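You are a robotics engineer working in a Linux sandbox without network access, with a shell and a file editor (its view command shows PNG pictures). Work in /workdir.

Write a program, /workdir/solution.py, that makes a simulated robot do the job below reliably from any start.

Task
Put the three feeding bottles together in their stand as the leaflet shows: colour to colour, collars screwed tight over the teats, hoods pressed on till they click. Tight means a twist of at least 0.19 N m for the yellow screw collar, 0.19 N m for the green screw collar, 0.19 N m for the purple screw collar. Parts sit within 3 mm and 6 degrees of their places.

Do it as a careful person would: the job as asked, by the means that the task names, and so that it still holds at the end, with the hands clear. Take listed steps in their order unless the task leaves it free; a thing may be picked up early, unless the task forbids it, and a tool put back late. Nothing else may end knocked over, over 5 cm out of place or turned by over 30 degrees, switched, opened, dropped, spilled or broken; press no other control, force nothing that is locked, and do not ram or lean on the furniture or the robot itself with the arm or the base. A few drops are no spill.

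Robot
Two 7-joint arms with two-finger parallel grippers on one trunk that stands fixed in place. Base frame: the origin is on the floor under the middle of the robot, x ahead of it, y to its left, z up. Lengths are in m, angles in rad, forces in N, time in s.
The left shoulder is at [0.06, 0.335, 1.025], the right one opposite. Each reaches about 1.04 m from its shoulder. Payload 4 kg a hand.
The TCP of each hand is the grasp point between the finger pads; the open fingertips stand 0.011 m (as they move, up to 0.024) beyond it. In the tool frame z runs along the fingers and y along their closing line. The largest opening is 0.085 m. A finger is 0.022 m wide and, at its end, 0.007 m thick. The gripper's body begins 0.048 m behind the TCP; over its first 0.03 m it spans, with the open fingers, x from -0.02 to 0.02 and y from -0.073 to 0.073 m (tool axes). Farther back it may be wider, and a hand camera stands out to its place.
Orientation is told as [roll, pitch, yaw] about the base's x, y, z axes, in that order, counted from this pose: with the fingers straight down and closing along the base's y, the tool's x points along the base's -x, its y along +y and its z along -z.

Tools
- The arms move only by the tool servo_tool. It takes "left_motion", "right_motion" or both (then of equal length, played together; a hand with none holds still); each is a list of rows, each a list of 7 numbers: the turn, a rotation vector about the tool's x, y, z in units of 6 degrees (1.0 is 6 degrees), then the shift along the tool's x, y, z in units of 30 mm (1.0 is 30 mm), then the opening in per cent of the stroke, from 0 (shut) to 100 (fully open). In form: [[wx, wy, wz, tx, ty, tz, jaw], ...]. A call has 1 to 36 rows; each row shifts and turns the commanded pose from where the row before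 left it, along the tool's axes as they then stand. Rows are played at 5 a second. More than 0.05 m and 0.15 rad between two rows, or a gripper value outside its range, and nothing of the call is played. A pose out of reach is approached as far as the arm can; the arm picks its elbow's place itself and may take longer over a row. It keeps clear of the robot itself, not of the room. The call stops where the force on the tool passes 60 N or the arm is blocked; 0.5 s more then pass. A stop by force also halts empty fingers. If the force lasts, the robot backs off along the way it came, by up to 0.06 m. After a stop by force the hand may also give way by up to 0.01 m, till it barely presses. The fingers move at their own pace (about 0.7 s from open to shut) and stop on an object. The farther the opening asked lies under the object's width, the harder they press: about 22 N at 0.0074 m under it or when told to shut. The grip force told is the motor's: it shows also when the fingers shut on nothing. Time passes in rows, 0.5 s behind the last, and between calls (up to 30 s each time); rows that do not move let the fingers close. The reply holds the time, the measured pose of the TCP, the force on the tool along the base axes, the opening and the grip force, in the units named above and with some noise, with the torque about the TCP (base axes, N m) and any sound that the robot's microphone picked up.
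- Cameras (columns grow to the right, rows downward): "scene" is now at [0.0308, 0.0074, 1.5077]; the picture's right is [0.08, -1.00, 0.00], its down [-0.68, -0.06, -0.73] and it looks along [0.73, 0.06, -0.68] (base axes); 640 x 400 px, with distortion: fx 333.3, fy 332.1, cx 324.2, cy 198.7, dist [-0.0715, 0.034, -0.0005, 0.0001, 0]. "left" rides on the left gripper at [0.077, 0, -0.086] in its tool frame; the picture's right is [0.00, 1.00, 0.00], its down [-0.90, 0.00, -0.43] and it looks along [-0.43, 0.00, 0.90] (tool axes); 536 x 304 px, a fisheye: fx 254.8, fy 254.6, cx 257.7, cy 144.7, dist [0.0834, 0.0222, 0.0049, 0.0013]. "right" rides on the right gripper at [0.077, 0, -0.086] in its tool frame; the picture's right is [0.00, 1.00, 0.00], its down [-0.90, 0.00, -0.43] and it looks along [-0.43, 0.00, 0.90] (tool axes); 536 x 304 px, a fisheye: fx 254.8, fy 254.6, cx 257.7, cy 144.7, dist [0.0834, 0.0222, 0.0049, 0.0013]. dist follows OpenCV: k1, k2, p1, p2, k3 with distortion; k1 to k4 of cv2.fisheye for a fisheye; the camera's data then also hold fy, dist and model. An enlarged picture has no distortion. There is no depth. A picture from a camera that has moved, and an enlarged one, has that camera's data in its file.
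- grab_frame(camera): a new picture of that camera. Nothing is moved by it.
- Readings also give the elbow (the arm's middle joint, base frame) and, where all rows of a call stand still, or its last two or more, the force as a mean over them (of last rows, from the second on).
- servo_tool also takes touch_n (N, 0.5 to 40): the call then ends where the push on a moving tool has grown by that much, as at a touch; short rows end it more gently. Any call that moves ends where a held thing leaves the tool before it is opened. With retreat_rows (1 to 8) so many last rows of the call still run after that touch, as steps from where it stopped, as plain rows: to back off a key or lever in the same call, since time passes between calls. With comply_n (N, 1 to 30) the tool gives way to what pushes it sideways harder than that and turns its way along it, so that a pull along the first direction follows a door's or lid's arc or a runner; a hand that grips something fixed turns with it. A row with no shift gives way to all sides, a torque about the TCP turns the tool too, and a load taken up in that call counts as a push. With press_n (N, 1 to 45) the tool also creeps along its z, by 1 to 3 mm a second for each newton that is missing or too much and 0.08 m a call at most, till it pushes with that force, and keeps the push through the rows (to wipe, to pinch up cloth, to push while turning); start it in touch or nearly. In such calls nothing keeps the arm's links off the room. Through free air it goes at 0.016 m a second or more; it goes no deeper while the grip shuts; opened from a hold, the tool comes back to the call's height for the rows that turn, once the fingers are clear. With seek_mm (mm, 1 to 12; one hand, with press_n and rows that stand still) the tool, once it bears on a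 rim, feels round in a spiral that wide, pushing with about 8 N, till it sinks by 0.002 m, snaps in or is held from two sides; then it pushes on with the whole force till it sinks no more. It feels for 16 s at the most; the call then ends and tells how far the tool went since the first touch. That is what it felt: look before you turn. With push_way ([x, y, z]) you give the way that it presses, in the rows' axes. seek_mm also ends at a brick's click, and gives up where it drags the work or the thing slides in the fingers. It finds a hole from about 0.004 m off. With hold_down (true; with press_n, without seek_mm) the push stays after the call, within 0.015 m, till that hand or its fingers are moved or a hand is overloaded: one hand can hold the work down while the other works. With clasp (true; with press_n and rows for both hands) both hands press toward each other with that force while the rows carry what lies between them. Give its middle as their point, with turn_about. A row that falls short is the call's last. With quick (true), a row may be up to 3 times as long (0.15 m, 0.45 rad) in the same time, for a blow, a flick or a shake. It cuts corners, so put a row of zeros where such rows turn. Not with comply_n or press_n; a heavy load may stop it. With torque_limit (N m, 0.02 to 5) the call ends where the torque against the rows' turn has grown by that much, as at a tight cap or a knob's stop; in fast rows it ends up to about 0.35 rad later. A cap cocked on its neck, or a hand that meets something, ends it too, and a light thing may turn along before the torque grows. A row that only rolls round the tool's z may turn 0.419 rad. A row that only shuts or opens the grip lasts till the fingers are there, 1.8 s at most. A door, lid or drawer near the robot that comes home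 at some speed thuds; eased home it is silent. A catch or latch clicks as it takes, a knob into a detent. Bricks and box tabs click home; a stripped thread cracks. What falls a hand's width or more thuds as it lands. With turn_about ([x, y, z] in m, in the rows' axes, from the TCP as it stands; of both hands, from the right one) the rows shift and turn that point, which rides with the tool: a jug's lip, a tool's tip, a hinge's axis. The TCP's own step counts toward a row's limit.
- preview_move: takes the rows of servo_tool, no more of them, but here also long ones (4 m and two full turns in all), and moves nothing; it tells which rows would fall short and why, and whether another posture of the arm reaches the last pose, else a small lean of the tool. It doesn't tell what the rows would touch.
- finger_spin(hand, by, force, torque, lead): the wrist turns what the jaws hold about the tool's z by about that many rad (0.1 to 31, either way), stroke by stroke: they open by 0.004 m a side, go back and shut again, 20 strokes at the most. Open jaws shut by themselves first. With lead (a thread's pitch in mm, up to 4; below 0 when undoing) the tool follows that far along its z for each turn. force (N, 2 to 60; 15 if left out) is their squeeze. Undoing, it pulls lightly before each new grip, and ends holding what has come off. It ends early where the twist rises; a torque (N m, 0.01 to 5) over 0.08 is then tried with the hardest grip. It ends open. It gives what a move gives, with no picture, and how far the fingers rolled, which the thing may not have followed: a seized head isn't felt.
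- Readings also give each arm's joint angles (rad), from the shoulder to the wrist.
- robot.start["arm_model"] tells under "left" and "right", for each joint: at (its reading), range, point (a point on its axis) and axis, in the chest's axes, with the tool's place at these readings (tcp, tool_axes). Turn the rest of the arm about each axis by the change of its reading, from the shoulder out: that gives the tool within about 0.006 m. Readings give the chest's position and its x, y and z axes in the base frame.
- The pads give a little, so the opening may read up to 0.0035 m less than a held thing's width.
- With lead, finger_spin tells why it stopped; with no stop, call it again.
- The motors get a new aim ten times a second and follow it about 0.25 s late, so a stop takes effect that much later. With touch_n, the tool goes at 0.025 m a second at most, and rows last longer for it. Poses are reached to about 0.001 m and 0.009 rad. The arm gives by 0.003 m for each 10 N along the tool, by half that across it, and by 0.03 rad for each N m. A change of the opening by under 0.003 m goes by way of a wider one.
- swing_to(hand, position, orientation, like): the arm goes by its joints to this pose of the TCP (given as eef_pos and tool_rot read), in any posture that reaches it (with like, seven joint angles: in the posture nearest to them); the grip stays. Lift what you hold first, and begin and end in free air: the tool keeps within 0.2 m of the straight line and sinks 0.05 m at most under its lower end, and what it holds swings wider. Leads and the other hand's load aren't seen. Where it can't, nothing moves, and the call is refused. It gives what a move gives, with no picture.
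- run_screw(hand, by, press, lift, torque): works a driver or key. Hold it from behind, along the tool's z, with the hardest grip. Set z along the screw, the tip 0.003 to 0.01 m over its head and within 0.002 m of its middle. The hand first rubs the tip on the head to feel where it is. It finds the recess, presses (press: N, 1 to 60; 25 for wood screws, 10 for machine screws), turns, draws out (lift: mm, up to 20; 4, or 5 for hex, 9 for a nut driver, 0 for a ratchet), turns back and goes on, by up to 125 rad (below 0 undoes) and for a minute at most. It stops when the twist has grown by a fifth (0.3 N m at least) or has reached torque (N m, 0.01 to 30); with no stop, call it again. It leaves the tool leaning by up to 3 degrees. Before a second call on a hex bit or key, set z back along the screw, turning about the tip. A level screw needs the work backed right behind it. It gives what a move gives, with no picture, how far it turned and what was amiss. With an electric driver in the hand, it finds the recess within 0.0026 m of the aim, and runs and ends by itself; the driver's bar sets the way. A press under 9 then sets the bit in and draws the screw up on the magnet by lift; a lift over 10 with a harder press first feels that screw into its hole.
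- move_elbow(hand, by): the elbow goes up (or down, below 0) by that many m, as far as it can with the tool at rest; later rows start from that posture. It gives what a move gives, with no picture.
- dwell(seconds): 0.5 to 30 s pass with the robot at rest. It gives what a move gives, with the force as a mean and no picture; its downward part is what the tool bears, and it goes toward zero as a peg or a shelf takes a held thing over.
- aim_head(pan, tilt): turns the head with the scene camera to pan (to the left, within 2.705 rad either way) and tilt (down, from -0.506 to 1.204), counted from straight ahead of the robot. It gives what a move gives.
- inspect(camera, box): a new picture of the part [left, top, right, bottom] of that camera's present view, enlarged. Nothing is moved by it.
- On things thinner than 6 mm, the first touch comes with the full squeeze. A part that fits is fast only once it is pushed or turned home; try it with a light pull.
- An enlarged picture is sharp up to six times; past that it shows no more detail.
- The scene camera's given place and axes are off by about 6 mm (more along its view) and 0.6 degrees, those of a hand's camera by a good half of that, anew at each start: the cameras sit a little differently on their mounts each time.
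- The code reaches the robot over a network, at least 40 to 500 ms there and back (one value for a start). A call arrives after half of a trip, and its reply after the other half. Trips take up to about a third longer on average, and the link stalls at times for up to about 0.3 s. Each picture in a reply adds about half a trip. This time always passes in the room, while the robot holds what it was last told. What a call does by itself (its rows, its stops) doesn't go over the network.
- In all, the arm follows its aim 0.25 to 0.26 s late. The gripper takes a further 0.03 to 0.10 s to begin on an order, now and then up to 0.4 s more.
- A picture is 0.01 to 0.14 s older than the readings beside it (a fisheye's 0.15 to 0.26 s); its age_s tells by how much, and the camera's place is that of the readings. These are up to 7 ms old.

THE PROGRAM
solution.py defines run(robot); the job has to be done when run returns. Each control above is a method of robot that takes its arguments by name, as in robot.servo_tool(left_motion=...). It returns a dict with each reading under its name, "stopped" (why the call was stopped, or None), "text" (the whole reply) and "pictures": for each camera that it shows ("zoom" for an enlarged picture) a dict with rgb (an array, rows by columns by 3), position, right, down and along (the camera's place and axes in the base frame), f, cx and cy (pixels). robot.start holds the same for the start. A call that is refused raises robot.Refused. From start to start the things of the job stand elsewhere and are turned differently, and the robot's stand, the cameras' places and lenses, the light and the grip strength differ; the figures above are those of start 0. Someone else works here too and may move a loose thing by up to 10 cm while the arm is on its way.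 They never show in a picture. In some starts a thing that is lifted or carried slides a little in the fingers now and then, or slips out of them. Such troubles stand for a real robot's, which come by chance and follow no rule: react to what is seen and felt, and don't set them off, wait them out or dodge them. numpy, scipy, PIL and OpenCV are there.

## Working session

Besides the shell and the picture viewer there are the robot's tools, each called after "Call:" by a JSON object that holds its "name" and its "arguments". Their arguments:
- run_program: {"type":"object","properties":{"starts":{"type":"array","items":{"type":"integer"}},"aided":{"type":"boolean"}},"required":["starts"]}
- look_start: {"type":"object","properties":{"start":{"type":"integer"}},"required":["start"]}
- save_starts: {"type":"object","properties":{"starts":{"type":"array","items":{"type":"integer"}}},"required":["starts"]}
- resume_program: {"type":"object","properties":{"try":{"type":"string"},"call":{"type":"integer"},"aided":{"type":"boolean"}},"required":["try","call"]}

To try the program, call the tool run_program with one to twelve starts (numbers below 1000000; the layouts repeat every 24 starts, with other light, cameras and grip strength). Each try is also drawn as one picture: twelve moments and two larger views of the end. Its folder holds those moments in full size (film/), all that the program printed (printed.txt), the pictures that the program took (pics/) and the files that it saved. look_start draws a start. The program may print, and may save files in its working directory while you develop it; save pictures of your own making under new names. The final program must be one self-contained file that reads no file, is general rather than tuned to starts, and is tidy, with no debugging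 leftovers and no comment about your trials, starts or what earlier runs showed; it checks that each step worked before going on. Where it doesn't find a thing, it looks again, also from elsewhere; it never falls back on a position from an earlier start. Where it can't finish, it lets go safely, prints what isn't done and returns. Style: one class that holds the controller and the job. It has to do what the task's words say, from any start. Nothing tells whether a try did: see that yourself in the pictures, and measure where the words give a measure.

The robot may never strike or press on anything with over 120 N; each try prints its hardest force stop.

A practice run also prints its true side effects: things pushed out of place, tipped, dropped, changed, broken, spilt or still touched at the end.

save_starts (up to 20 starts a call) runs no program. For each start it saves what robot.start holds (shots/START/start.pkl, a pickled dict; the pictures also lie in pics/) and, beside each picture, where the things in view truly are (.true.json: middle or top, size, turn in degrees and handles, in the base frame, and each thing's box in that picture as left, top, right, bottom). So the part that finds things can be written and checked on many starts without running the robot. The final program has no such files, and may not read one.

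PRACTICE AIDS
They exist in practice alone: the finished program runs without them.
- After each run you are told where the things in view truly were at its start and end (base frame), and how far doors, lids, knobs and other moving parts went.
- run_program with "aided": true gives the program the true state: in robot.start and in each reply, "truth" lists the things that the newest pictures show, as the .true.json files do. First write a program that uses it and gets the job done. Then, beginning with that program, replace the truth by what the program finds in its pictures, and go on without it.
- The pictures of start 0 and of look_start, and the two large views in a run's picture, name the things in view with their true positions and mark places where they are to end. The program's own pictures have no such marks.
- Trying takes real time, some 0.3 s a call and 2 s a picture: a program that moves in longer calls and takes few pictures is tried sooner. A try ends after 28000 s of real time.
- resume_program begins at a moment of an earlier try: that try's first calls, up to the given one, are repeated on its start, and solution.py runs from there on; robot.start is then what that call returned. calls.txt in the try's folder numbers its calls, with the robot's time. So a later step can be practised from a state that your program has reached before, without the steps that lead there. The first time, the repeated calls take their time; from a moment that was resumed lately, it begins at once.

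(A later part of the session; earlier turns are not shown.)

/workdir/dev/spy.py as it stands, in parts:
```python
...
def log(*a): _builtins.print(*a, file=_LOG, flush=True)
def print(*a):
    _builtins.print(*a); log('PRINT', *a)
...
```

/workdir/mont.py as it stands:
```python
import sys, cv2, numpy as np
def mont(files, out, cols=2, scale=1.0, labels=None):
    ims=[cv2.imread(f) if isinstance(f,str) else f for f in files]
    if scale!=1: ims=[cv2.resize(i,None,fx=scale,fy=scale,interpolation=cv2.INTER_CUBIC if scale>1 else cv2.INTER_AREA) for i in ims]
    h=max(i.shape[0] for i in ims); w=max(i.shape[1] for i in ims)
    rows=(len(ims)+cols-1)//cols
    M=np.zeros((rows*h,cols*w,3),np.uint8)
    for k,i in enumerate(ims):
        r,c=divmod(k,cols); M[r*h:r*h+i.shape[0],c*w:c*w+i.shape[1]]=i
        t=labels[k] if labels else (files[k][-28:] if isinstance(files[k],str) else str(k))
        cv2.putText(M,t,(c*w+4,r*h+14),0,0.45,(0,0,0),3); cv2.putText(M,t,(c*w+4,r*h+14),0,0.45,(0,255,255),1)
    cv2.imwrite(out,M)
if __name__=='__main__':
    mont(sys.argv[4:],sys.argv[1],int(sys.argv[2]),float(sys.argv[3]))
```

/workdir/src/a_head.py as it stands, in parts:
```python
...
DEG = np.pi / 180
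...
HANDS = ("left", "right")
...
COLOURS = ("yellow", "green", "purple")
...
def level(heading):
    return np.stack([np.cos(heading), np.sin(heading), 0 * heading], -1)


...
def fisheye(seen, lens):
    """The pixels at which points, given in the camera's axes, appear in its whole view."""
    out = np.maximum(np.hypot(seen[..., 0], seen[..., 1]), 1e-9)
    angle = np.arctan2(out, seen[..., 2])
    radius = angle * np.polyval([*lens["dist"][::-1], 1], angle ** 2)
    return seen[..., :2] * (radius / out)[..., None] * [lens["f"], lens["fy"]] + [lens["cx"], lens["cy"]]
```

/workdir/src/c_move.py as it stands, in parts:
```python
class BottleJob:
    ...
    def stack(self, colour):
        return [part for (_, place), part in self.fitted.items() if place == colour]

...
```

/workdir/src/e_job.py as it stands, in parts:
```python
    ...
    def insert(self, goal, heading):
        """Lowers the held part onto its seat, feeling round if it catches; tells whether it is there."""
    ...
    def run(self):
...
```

```bash
cd /workdir && cat > dev/data.py <<'EOF'
import glob, json, os, re, numpy as np, cv2
from scipy.spatial.transform import Rotation
np.set_printoptions(precision=4, suppress=True, linewidth=200)
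RUNS=[f'018_start{s}' for s in (0,1,8,19)]+[f'019_start{s}' for s in (2,3,4,6,7,10,11,13,18,21,22,23)]
def load(run, what=None):
    """pictures of a run, in order, each with truth, readings, tag and hand."""
    files=[f for f in sorted(glob.glob(f'/workdir/runs/{run}/pics/*.png'),key=lambda f:int(os.path.basename(f).split('_')[0])) if not os.path.basename(f).startswith('000')]
    A=[json.loads(l) for l in open(f'/workdir/runs/{run}/truth.jsonl')]
    tags={-t['n']:t['tag'] for t in A if 'tag' in t}
    ns={int(m) for m in re.findall(r'#(\d+) (?:grab_frame|inspect) \{',open(f'/workdir/runs/{run}/log.txt').read())}
    T=[t for t in A if t['n'] in ns and 'tag' not in t]
    assert len(T)==len(files),(run,len(T),len(files))
    out=[]
    for f,t in zip(files,T):
        tag=tags.get(t['n'],{})
        if what and tag.get('what') not in what: continue
        d=json.load(open(f[:-3]+'json')); d['file']=f; d['rgb']=cv2.imread(f)[:,:,::-1].copy(); d['truth']=t['truth']; d['read']=t['read']; d['n']=t['n']; d['tag']=tag; d['run']=run
        d['hand']=min(('left','right'),key=lambda h:abs(np.linalg.norm(np.array(t['read'][h+'_eef_pos'])-d['position'])-0.1154))
        out.append(d)
    return out
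EOF
cat runs/019_start3/pics/007_right.json runs/019_start3/pics/014_zoom.json; python3 - <<'EOF'
import sys; sys.path.insert(0,'/workdir/dev'); sys.path.insert(0,'/workdir')
from data import *
from mont import mont
import collections
for r in RUNS:
    D=load(r); print(r, dict(collections.Counter(d['tag'].get('what') for d in D)))
D=load('019_start3',['survey'])
mont([d['file'] for d in D],'/workdir/view/b.png',3,1.0)
EOF
```

```text
{"position": [0.6103, -0.3615, 1.3326], "right": [0.0026, -1.0, 0.0028], "down": [-0.9967, -0.0028, -0.0807], "along": [0.0807, -0.0026, -0.9967], "f": 254.8, "cx": 257.7, "cy": 144.7, "fy": 254.6, "dist": [0.0834, 0.0222, 0.0049, 0.0013], "model": "fisheye", "age_s": 0.179}{"position": [0.4678, 0.1252, 1.2364], "right": [-0.2865, -0.9581, -0.0008], "down": [-0.9572, 0.2862, -0.0427], "along": [0.0411, -0.0114, -0.9991], "f": 508.2, "cx": 352.6, "cy": 361.5, "age_s": 0.2}018_start0 {'survey': 7, 'calib': 8, 'review': 12, 'locate': 60, 'rough': 12, 'grip': 50, 'ring': 3}
018_start1 {'survey': 7, 'calib': 8, 'review': 12, 'locate': 58, 'rough': 12, 'grip': 51, 'ring': 3}
018_start8 {'survey': 7, 'calib': 8, 'review': 17, 'locate': 53, 'rough': 17, 'grip': 36, 'ring': 3}
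018_start19 {'survey': 7, 'calib': 8, 'review': 14, 'locate': 62, 'rough': 14, 'grip': 50, 'ring': 3, None: 1}
019_start2 {'survey': 7, 'calib': 8, 'review': 9, 'locate': 25, 'rough': 9, 'grip': 36, 'ring': 3}
019_start3 {'survey': 7, 'calib': 8, 'review': 13, 'locate': 43, 'rough': 13, None: 1, 'grip': 48, 'ring': 3}
019_start4 {'survey': 7, 'calib': 8, 'review': 12, 'locate': 42, 'rough': 12, 'grip': 62, 'ring': 4}
019_start6 {'survey': 7, 'calib': 8, 'review': 12, 'locate': 42, 'rough': 12, 'grip': 65, 'ring': 4}
019_start7 {'survey': 7, 'calib': 8, 'review': 10, 'locate': 34, 'rough': 10, 'grip': 42, 'ring': 3}
019_start10 {'survey': 7, 'calib': 8, 'review': 12, 'locate': 42, 'rough': 12, 'grip': 48, 'ring': 3}
019_start11 {'survey': 7, 'calib': 8, 'review': 13, 'locate': 43, 'rough': 13, 'grip': 49, 'ring': 3, None: 1}
019_start13 {'survey': 7, 'calib': 8, 'review': 3, 'locate': 5, 'rough': 3, 'grip': 9, 'ring': 2}
019_start18 {'survey': 7, 'calib': 8, 'review': 18, 'locate': 31, 'rough': 18, 'grip': 34, 'ring': 3}
019_start21 {'survey': 7, 'calib': 8, 'review': 13, 'locate': 43, 'rough': 13, 'grip': 48, 'ring': 3, None: 1}
019_start22 {'survey': 7, 'calib': 8, 'review': 12, 'locate': 45, 'rough': 12, 'grip': 49, 'ring': 3}
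019_start23 {'survey': 7, 'calib': 8, 'review': 12, 'locate': 42, 'rough': 12, 'grip': 56, 'ring': 3}
```

View /workdir/view/b.png

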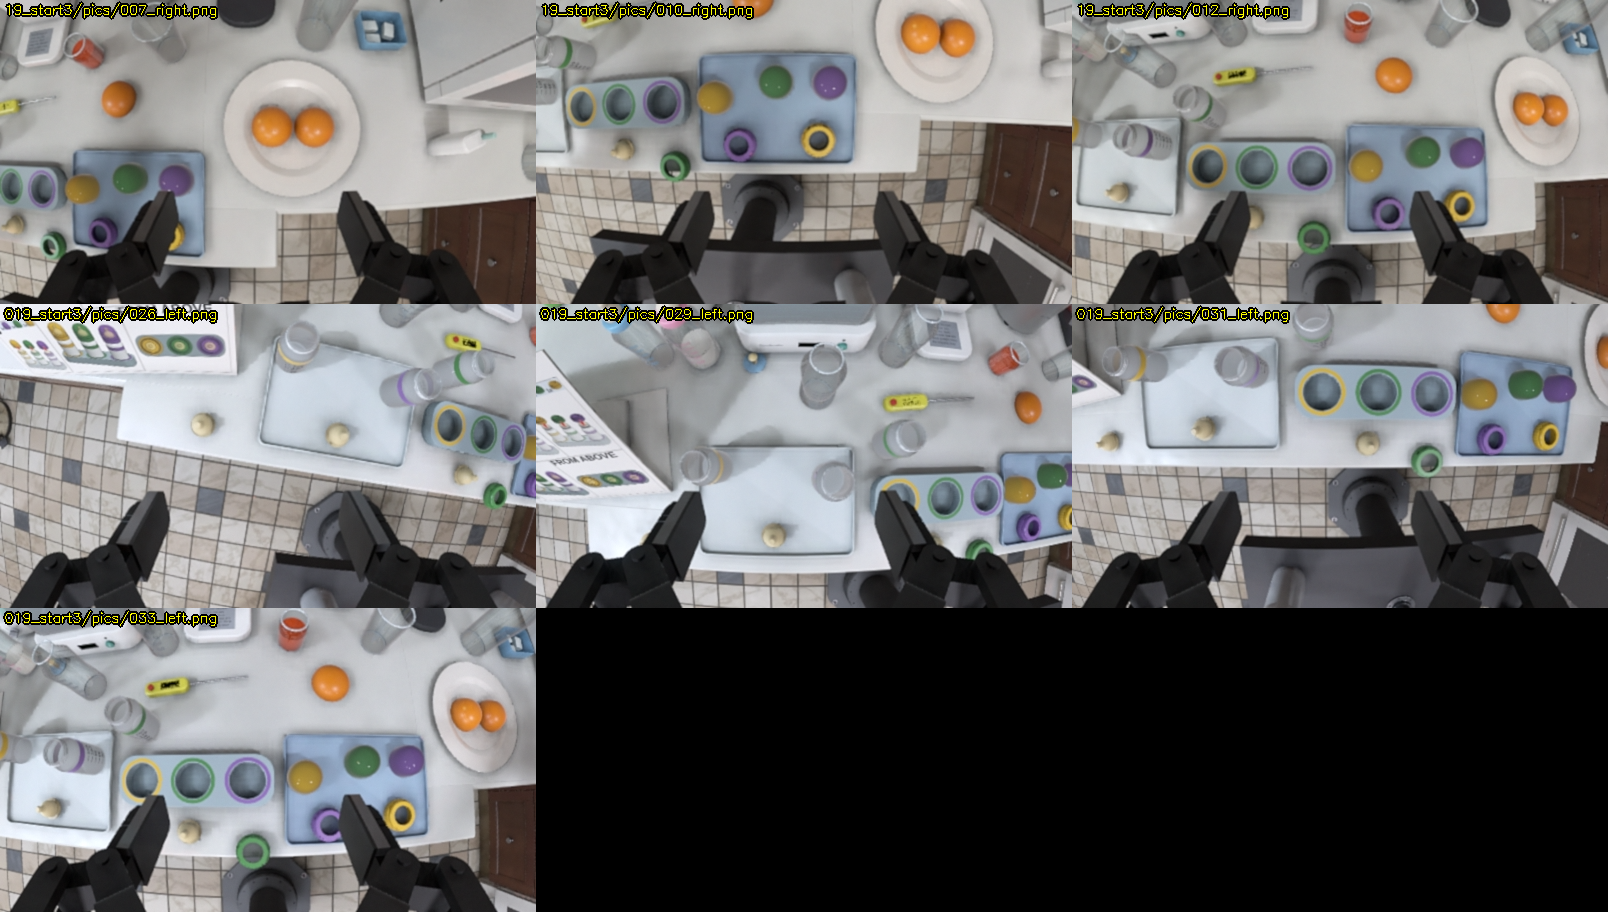

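```bash
cd /workdir && cat > dev/show.py <<'EOF'
"""show.py what kind cols scale run... : montage of tagged pictures"""
import sys; sys.path.insert(0,'/workdir/dev'); sys.path.insert(0,'/workdir')
from data import *
from mont import mont
what,kind,cols,scale,lim=sys.argv[1].split(','),sys.argv[2],int(sys.argv[3]),float(sys.argv[4]),int(sys.argv[5])
out=[];lab=[]
for r in sys.argv[6:]:
    r=[x for x in RUNS if x.endswith('start'+r)][0] if r.isdigit() else r
    D=[d for d in load(r,what) if kind in ('all',d['tag'].get('kind'))][:lim]
    out+=[d['file'] for d in D]; lab+=[f"{r[9:]} #{d['n']} {d['tag']['what']} {d['tag'].get('colour')}" for d in D]
mont(out,'/workdir/view/b.png',cols,scale,lab)
EOF
python3 dev/show.py locate,rough,grip,ring bottle 6 0.6 24 3
```

```text
(no output)
```

View /workdir/view/b.png

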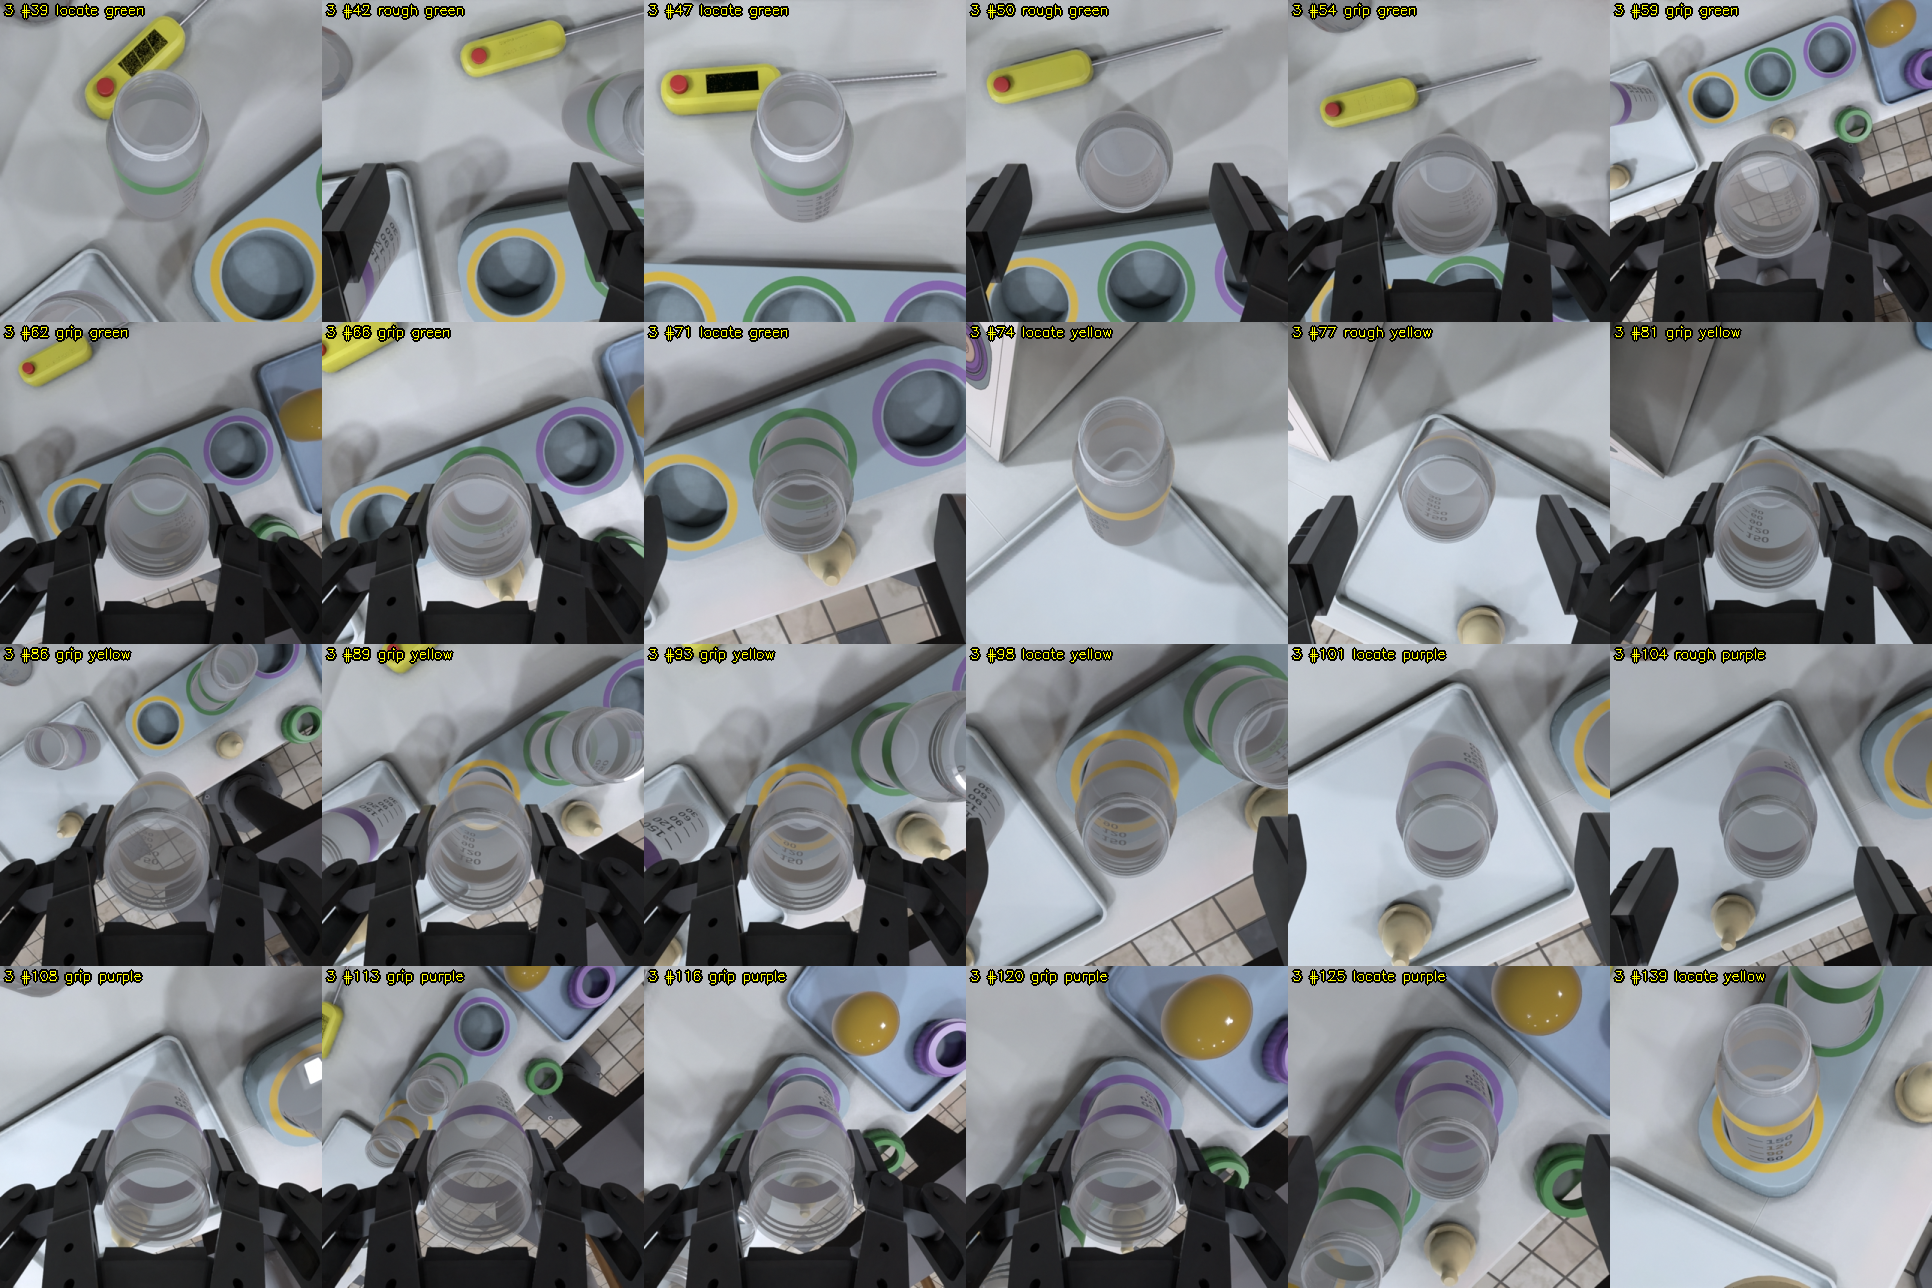

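```bash
cd /workdir && python3 dev/show.py locate,rough,grip teat 6 0.6 12 3 7 && cp view/b.png view/c.png && python3 dev/show.py locate,rough,grip collar 6 0.6 12 3 22 && cp view/b.png view/d.png && python3 dev/show.py locate,rough,grip hood 6 0.6 12 3 22
```

```text
(no output)
```

View /workdir/view/c.png

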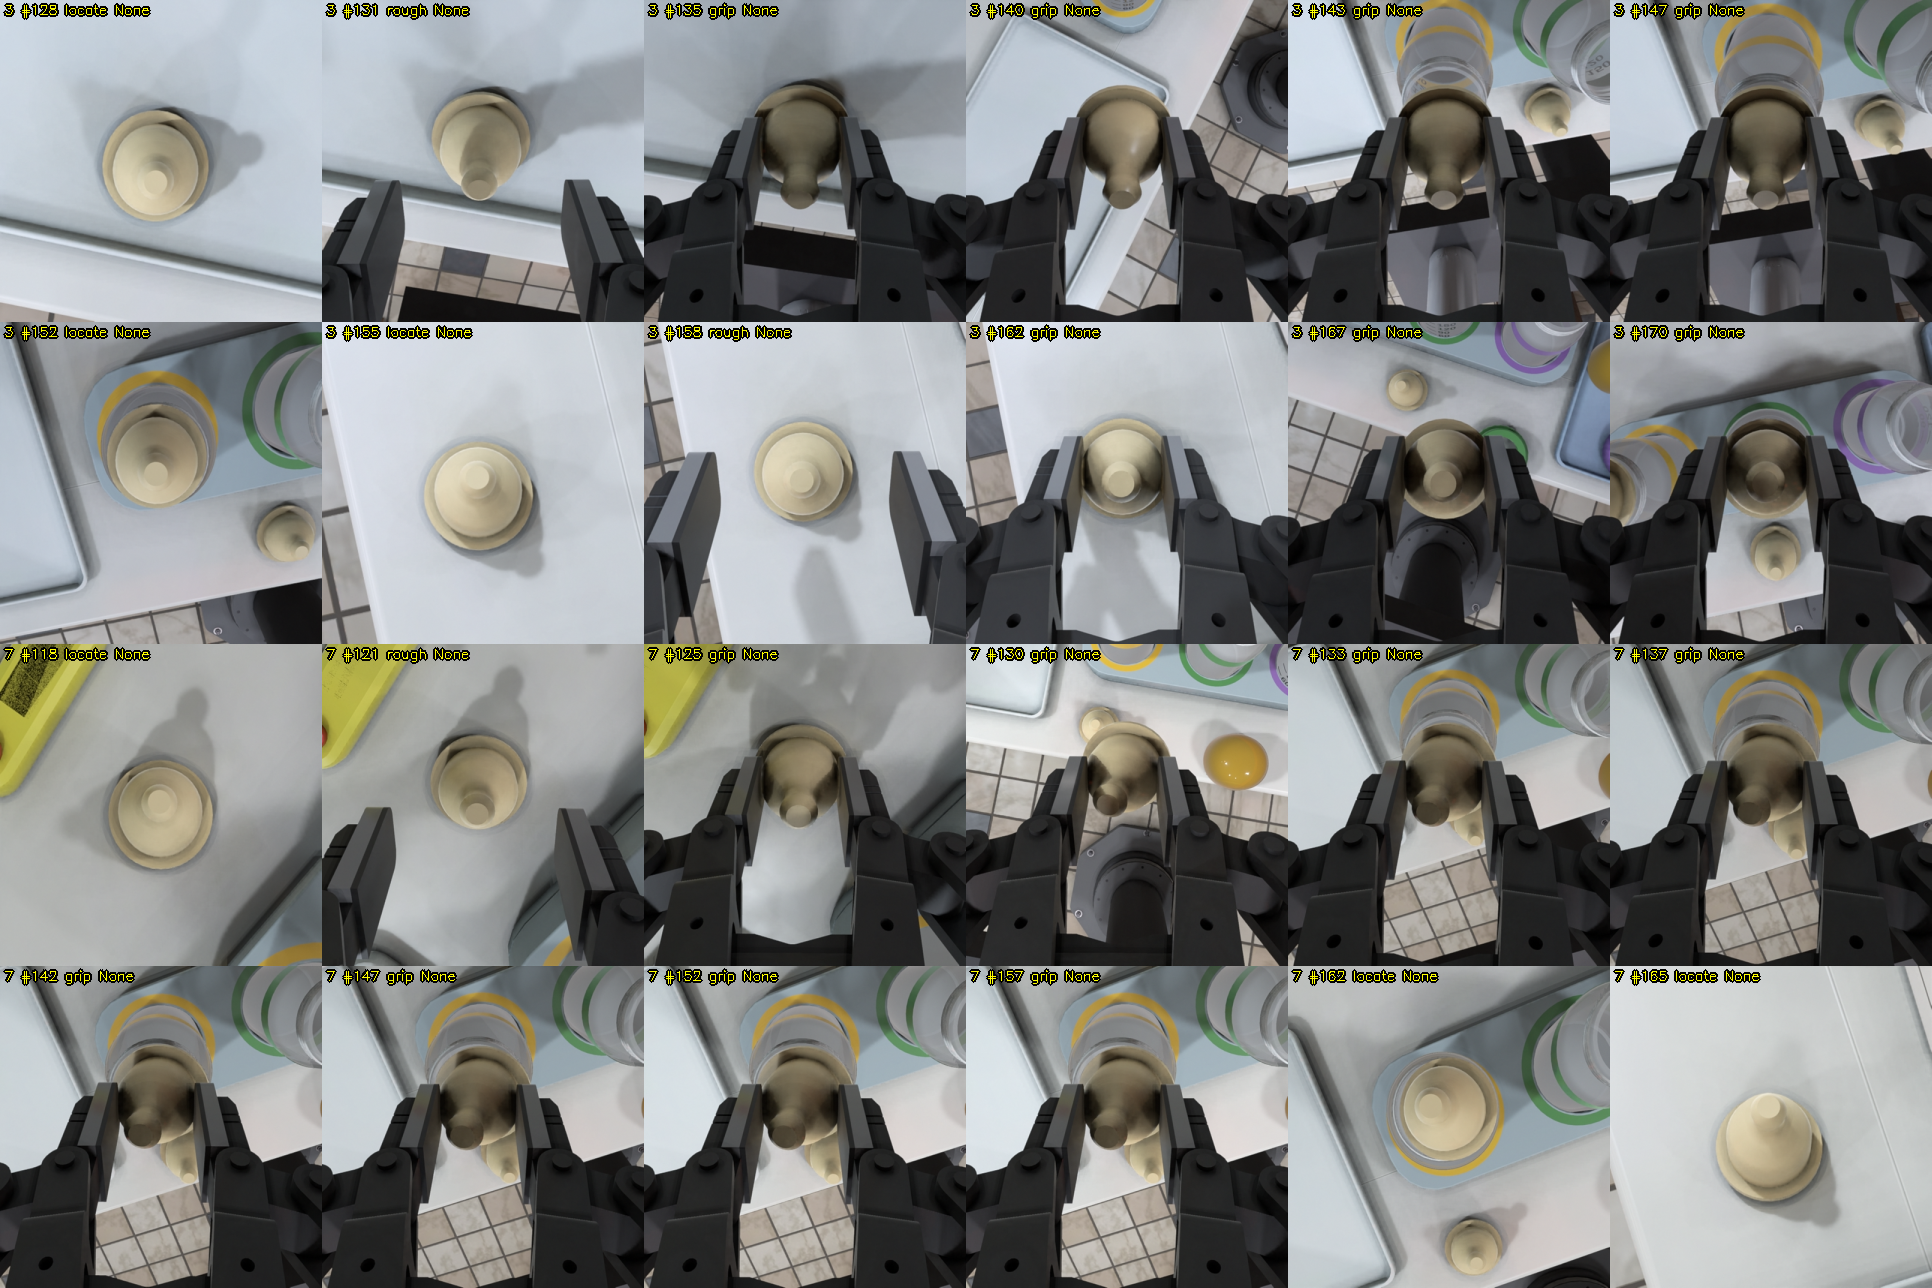

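View /workdir/view/d.png

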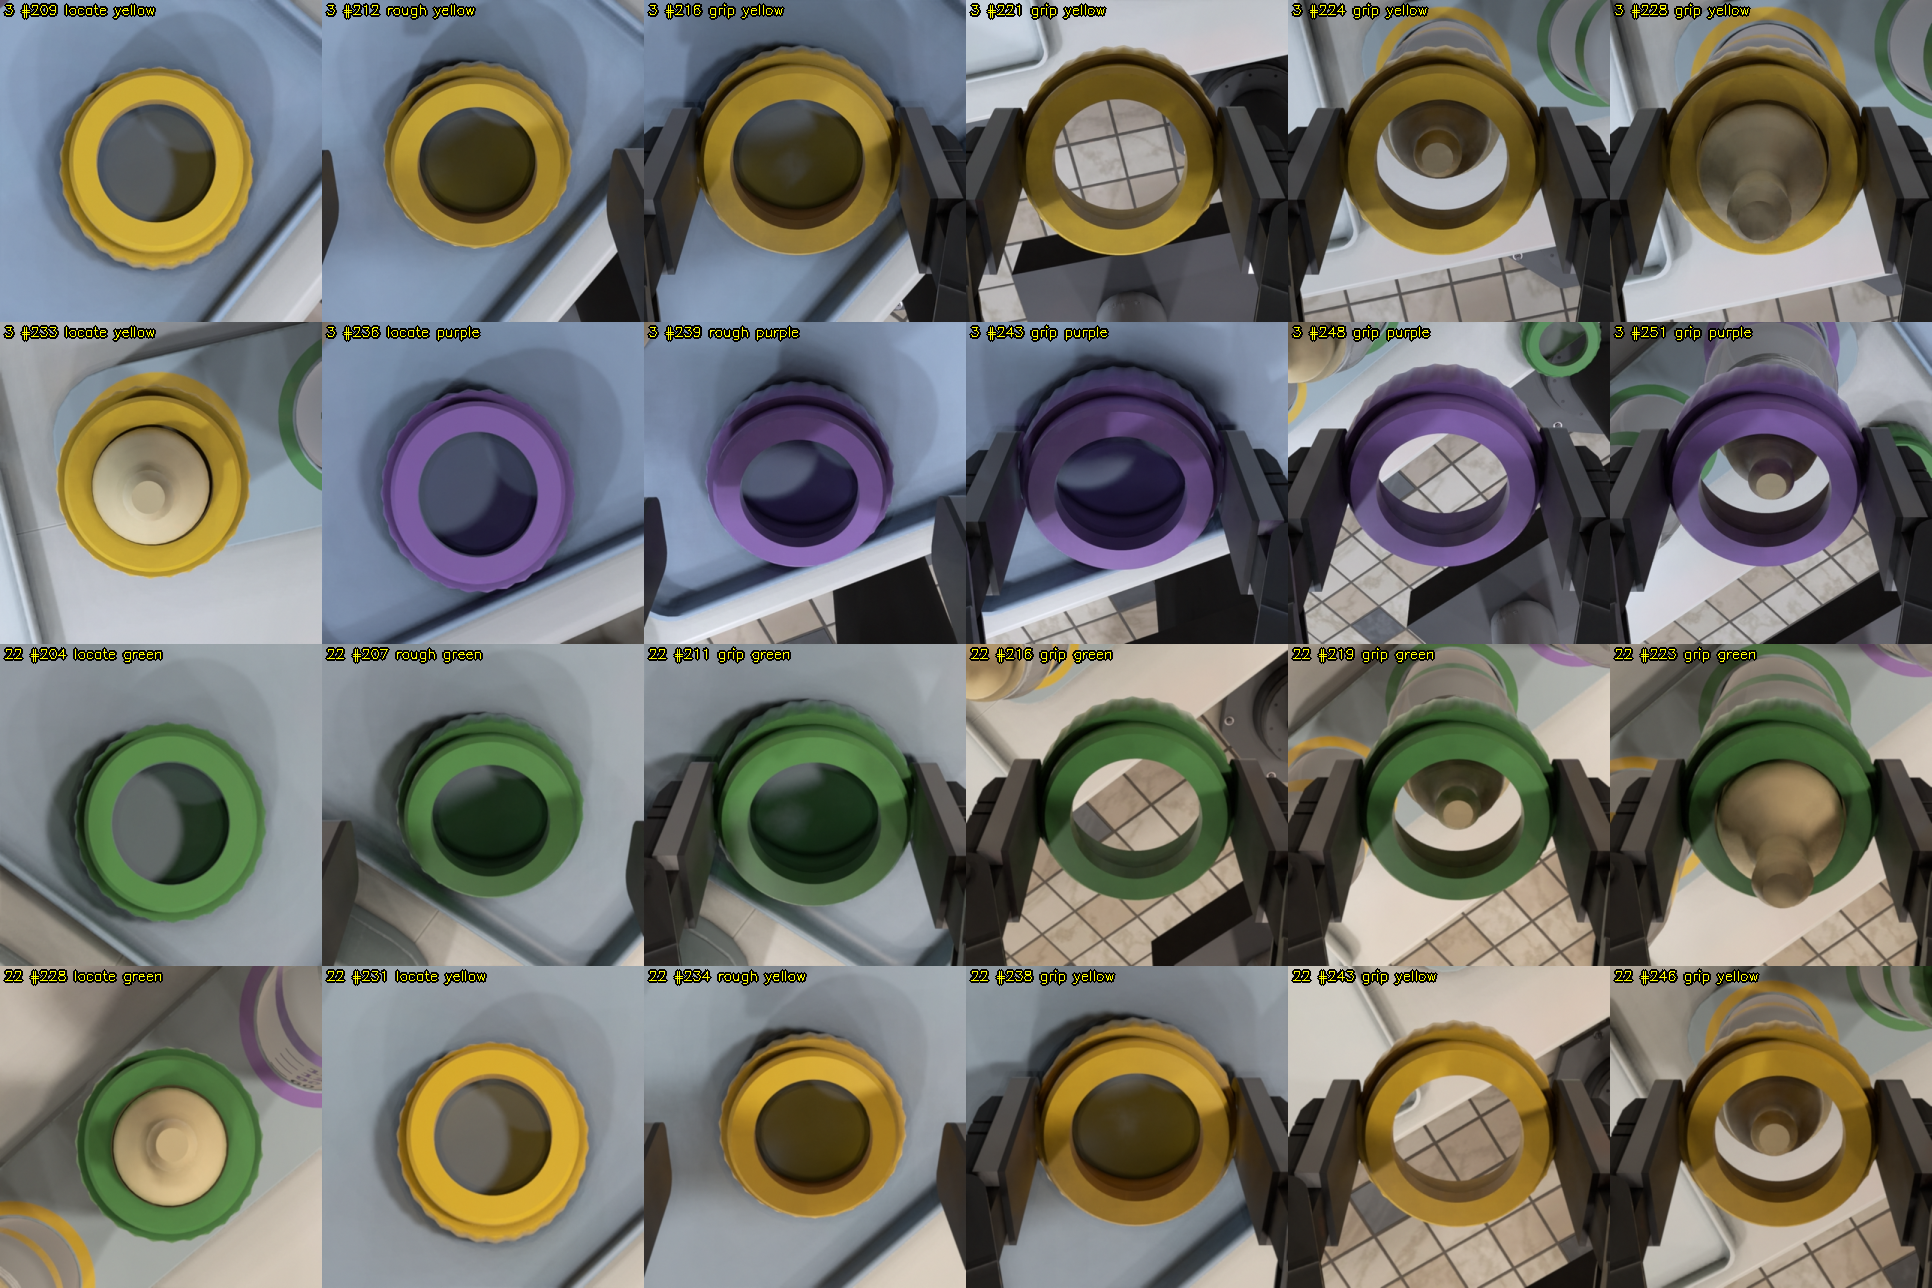

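View /workdir/view/b.png

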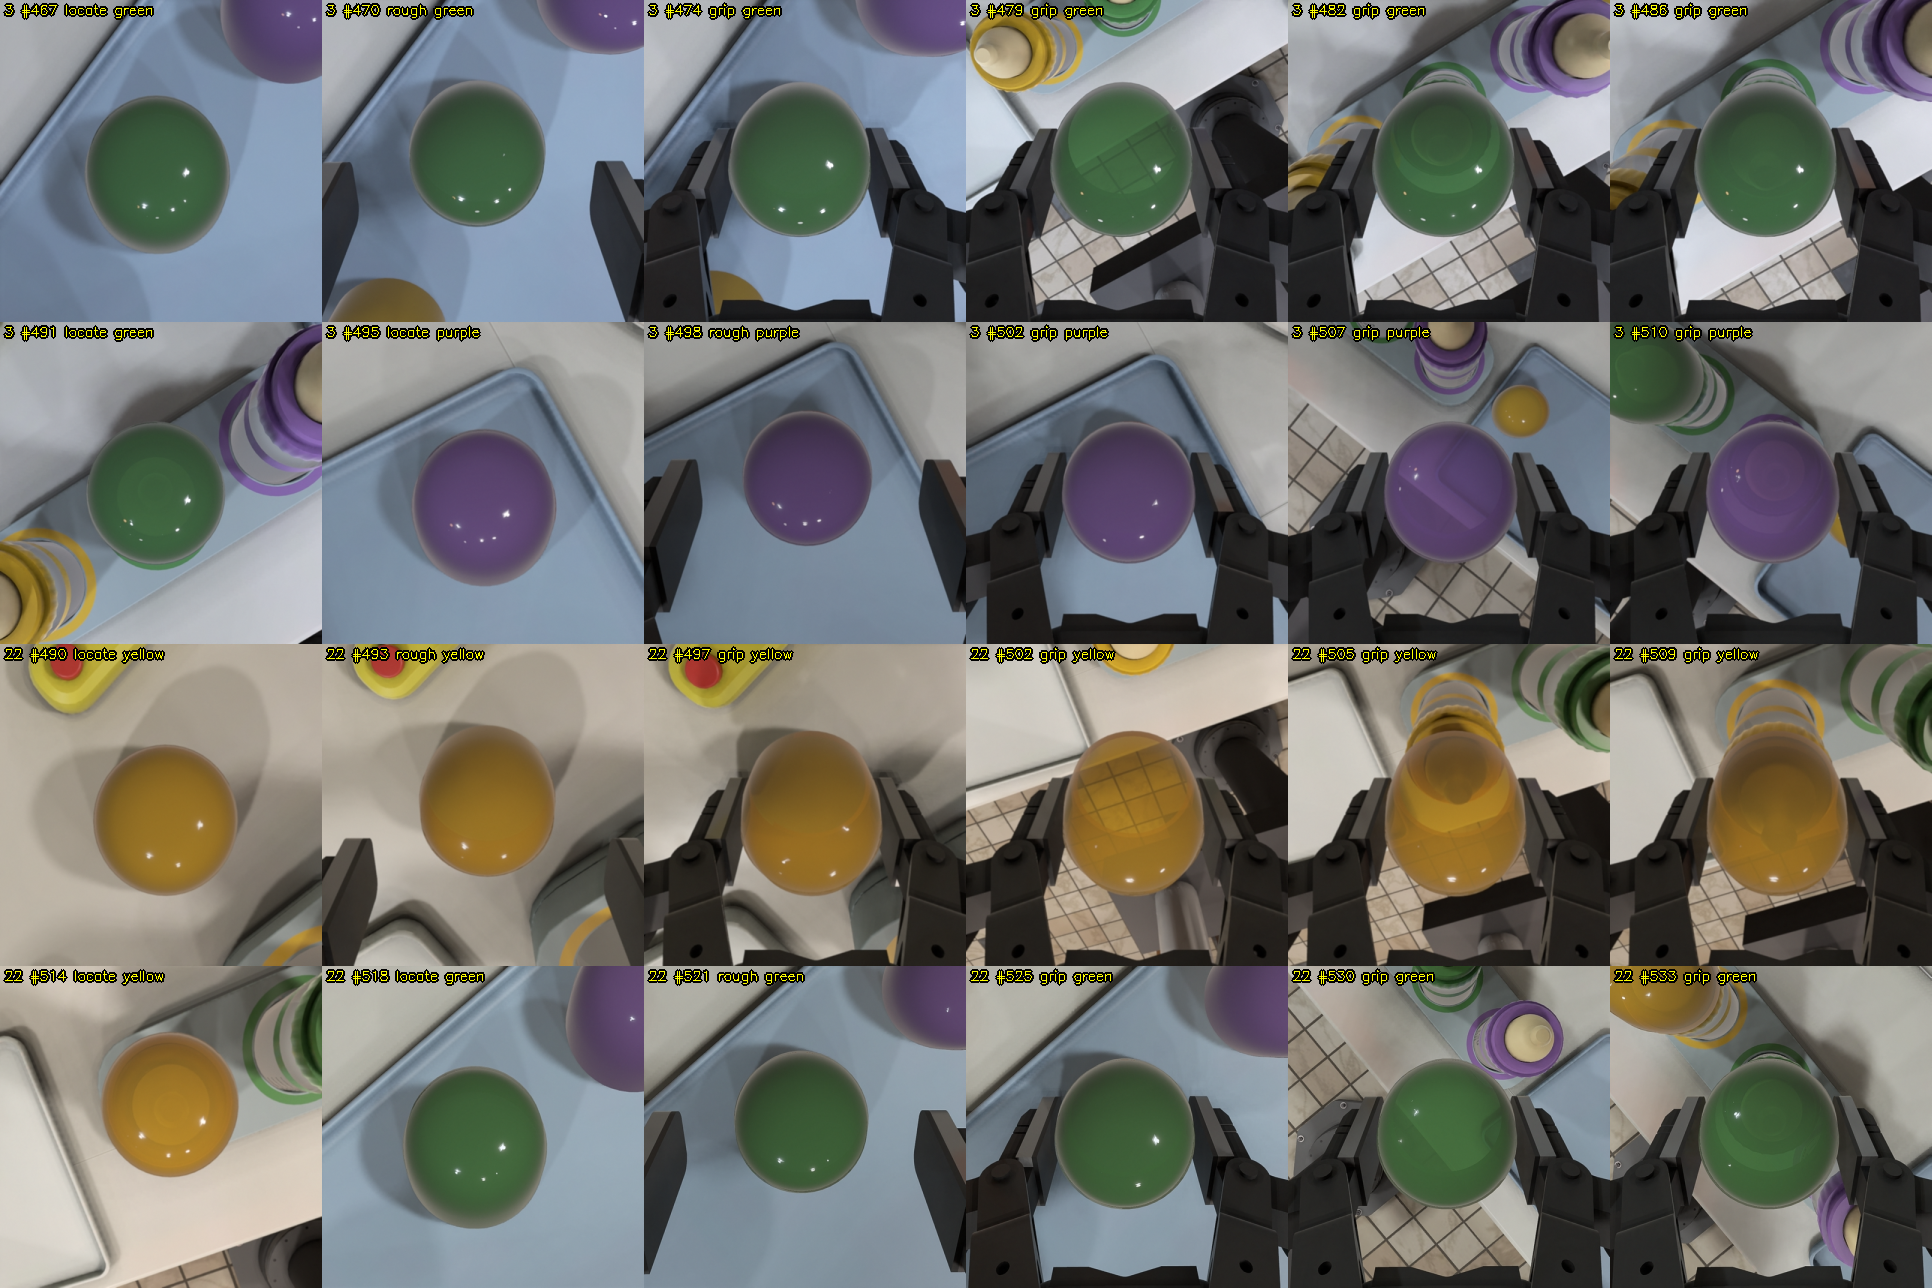

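```bash
cd /workdir && cat > dev/col.py <<'EOF'
import sys; sys.path.insert(0,'/workdir/dev'); sys.path.insert(0,'/workdir')
from data import *
exec(open('/workdir/src/a_head.py').read())
def proj(d,P):
    R=np.array([d['right'],d['down'],d['along']]).T; q=(P-d['position'])@R
    return fisheye(q,d) if 'dist' in d else q[...,:2]/q[...,2:]*d['f']+[d['cx'],d['cy']]
def samp(d,P):
    p=proj(d,P); return np.stack([map_coordinates(d['rgb'][...,c].astype(float),[p[...,1],p[...,0]],order=1,cval=np.nan) for c in range(3)],-1)
def ch(c):
    l=np.log(c+8); return np.stack([(l[...,0]-l[...,1]),((l[...,0]+l[...,1])/2-l[...,2])],-1)
import collections
S=collections.defaultdict(list)
for r in RUNS:
    line=r[4:]
    for h in HANDS:
        D=[d for d in load(r,['survey']) if d['hand']==h]
        W=[]
        for d in D:
            g=np.array(list(product(np.arange(.45,.85,.01),np.arange(-.5,.7,.01),[.9])))
            c=samp(d,g); c=c[np.isfinite(c[:,0])]; c=c[c.sum(1)>np.median(c.sum(1))]
            W.append(np.median(c,0))
        w=np.mean(W,0); line+=f' {h[0]} {w.round()} {ch(w).round(2)} sd {ch(np.array(W)).std(0).round(2)}'
        for d in D:
            for t in d['truth']:
                c=np.array(t['centre']); n=t['name']; A=level(np.linspace(0,6.28,24))
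                if np.linalg.norm((c-d['position'])[:2])>0.2: continue
                if 'hood' in n: P=c+0.008*A
                elif 'collar' in n: P=c+[0,0,.0105]+0.021*A
                elif 'wide teat' in n: P=c+[0,0,-0.008]+0.008*A
                elif 'stand' in n:
                    for k,col in enumerate(COLOURS):
                        v=np.nanmedian(samp(d,c+[0,0,.0155]+(k-1)*.088*level(t['yaw']*DEG)+.0335*A),0); S['ring '+col].append([*ch(v)-ch(w),v.mean()/w.mean()])
                    v=samp(d,c+[0,0,.0155]+.044*level(t['yaw']*DEG)+.03*level(t['yaw']*DEG+1.57)[None])[0]; S['stand'].append([*ch(v)-ch(w),v.mean()/w.mean()])
                    continue
                else: P=c+0.003*A
                v=np.nanmedian(samp(d,P),0)
                if v.mean()>40: S[n].append([*ch(v)-ch(w),v.mean()/w.mean()])
    print(line)
for n,v in sorted(S.items()):
    v=np.array(v); v=v[np.isfinite(v[:,0])]
    if len(v)>3:
        print(f'{n:24s}',len(v),'hue',np.percentile(np.degrees(np.arctan2(v[:,1],v[:,0]))%360,[5,50,95]).round(),'sat',np.percentile(np.hypot(v[:,0],v[:,1]),[5,50,95]).round(2),'lum',np.percentile(v[:,2],[5,50,95]).round(2))
EOF
python3 dev/col.py 2>&1 | grep -v -i warn
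```

```text
  v=np.nanmedian(samp(d,P),0)
start0 l [192. 194. 183.] [-0.01  0.05] sd [0.01 0.  ] r [195. 193. 187.] [0.01 0.04] sd [0.   0.01]
start1 l [216. 208. 196.] [0.04 0.07] sd [0. 0.] r [235. 221. 211.] [0.06 0.07] sd [0.01 0.  ]
start8 l [221. 224. 220.] [-0.01  0.01] sd [0. 0.] r [226. 221. 212.] [0.02 0.05] sd [0.   0.01]
start19 l [207. 208. 202.] [-0.    0.03] sd [0.01 0.01] r [191. 186. 183.] [0.03 0.03] sd [0. 0.]
start2 l [222. 218. 205.] [0.02 0.07] sd [0.01 0.  ] r [228. 225. 213.] [0.01 0.06] sd [0. 0.]
start3 l [190. 194. 200.] [-0.02 -0.04] sd [0.01 0.01] r [188. 186. 184.] [0.01 0.02] sd [0. 0.]
start4 l [208. 210. 206.] [-0.01  0.01] sd [0.01 0.  ] r [183. 177. 172.] [0.04 0.04] sd [0.01 0.  ]
start6 l [204. 200. 189.] [0.02 0.07] sd [0.01 0.  ] r [218. 206. 189.] [0.05 0.11] sd [0. 0.]
start7 l [200. 201. 200.] [-0.01 -0.  ] sd [0.01 0.  ] r [188. 191. 194.] [-0.01 -0.02] sd [0.   0.01]
start10 l [188. 186. 189.] [ 0.01 -0.01] sd [0. 0.] r [199. 201. 206.] [-0.01 -0.03] sd [0.   0.01]
start11 l [217. 211. 204.] [0.03 0.04] sd [0. 0.] r [215. 206. 200.] [0.04 0.05] sd [0. 0.]
start13 l [216. 207. 195.] [0.04 0.08] sd [0.01 0.  ] r [187. 186. 179.] [0.01 0.04] sd [0.   0.01]
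start18 l [215. 216. 216.] [-0.01 -0.01] sd [0. 0.] r [220. 206. 196.] [0.06 0.08] sd [0. 0.]
start21 l [219. 221. 207.] [-0.01  0.06] sd [0.01 0.01] r [195. 189. 180.] [0.03 0.06] sd [0.   0.01]
start22 l [205. 195. 181.] [0.05 0.09] sd [0. 0.] r [213. 212. 206.] [0.   0.03] sd [0. 0.]
start23 l [235. 230. 221.] [0.02 0.05] sd [0. 0.] r [211. 205. 199.] [0.03 0.04] sd [0.01 0.  ]
bottle tray              32 hue [150. 237. 244.] sat [0.02 0.04 0.05] lum [0.88 1.09 1.17]
clear feeding bottle     7 hue [102. 162. 222.] sat [0.02 0.02 0.03] lum [0.75 0.84 0.91]
collar tray              34 hue [232. 235. 280.] sat [0.16 0.19 0.22] lum [0.61 0.81 0.93]
fruit plate              9 hue [52. 56. 68.] sat [0.6  0.91 1.42] lum [0.32 0.4  0.56]
green bottle hood        29 hue [147. 152. 154.] sat [0.41 0.43 0.46] lum [0.38 0.42 0.48]
green feeding bottle     35 hue [ 41. 234. 284.] sat [0.01 0.02 0.04] lum [0.59 0.87 0.99]
green screw collar       39 hue [142. 154. 161.] sat [0.23 0.42 0.5 ] lum [0.35 0.53 0.6 ]
orange half              18 hue [66. 69. 71.] sat [0.95 1.1  1.38] lum [0.65 0.71 0.76]
purple bottle hood       26 hue [305. 309. 311.] sat [0.37 0.38 0.4 ] lum [0.48 0.54 0.63]
purple feeding bottle    28 hue [114. 237. 259.] sat [0.   0.02 0.04] lum [0.78 0.87 1.07]
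purple screw collar      37 hue [294. 308. 311.] sat [0.28 0.36 0.4 ] lum [0.46 0.7  0.78]
ring green               47 hue [156. 168. 183.] sat [0.19 0.27 0.41] lum [0.53 0.66 0.75]
ring purple              47 hue [284. 297. 306.] sat [0.17 0.25 0.34] lum [0.67 0.75 0.84]
ring yellow              47 hue [77. 80. 98.] sat [0.28 0.43 0.72] lum [0.7  0.81 0.91]
stand                    47 hue [222. 227. 229.] sat [0.1  0.11 0.12] lum [0.83 0.89 0.99]
wide teat                96 hue [69. 73. 76.] sat [0.18 0.25 0.29] lum [0.69 0.89 1.03]
yellow bottle hood       35 hue [78. 79. 80.] sat [0.9  0.96 1.02] lum [0.57 0.62 0.67]
yellow feeding bottle    23 hue [198. 240. 265.] sat [0.   0.03 0.04] lum [0.79 0.86 0.98]
yellow screw collar      28 hue [72. 81. 83.] sat [0.27 0.78 0.99] lum [0.37 0.77 0.83]
```

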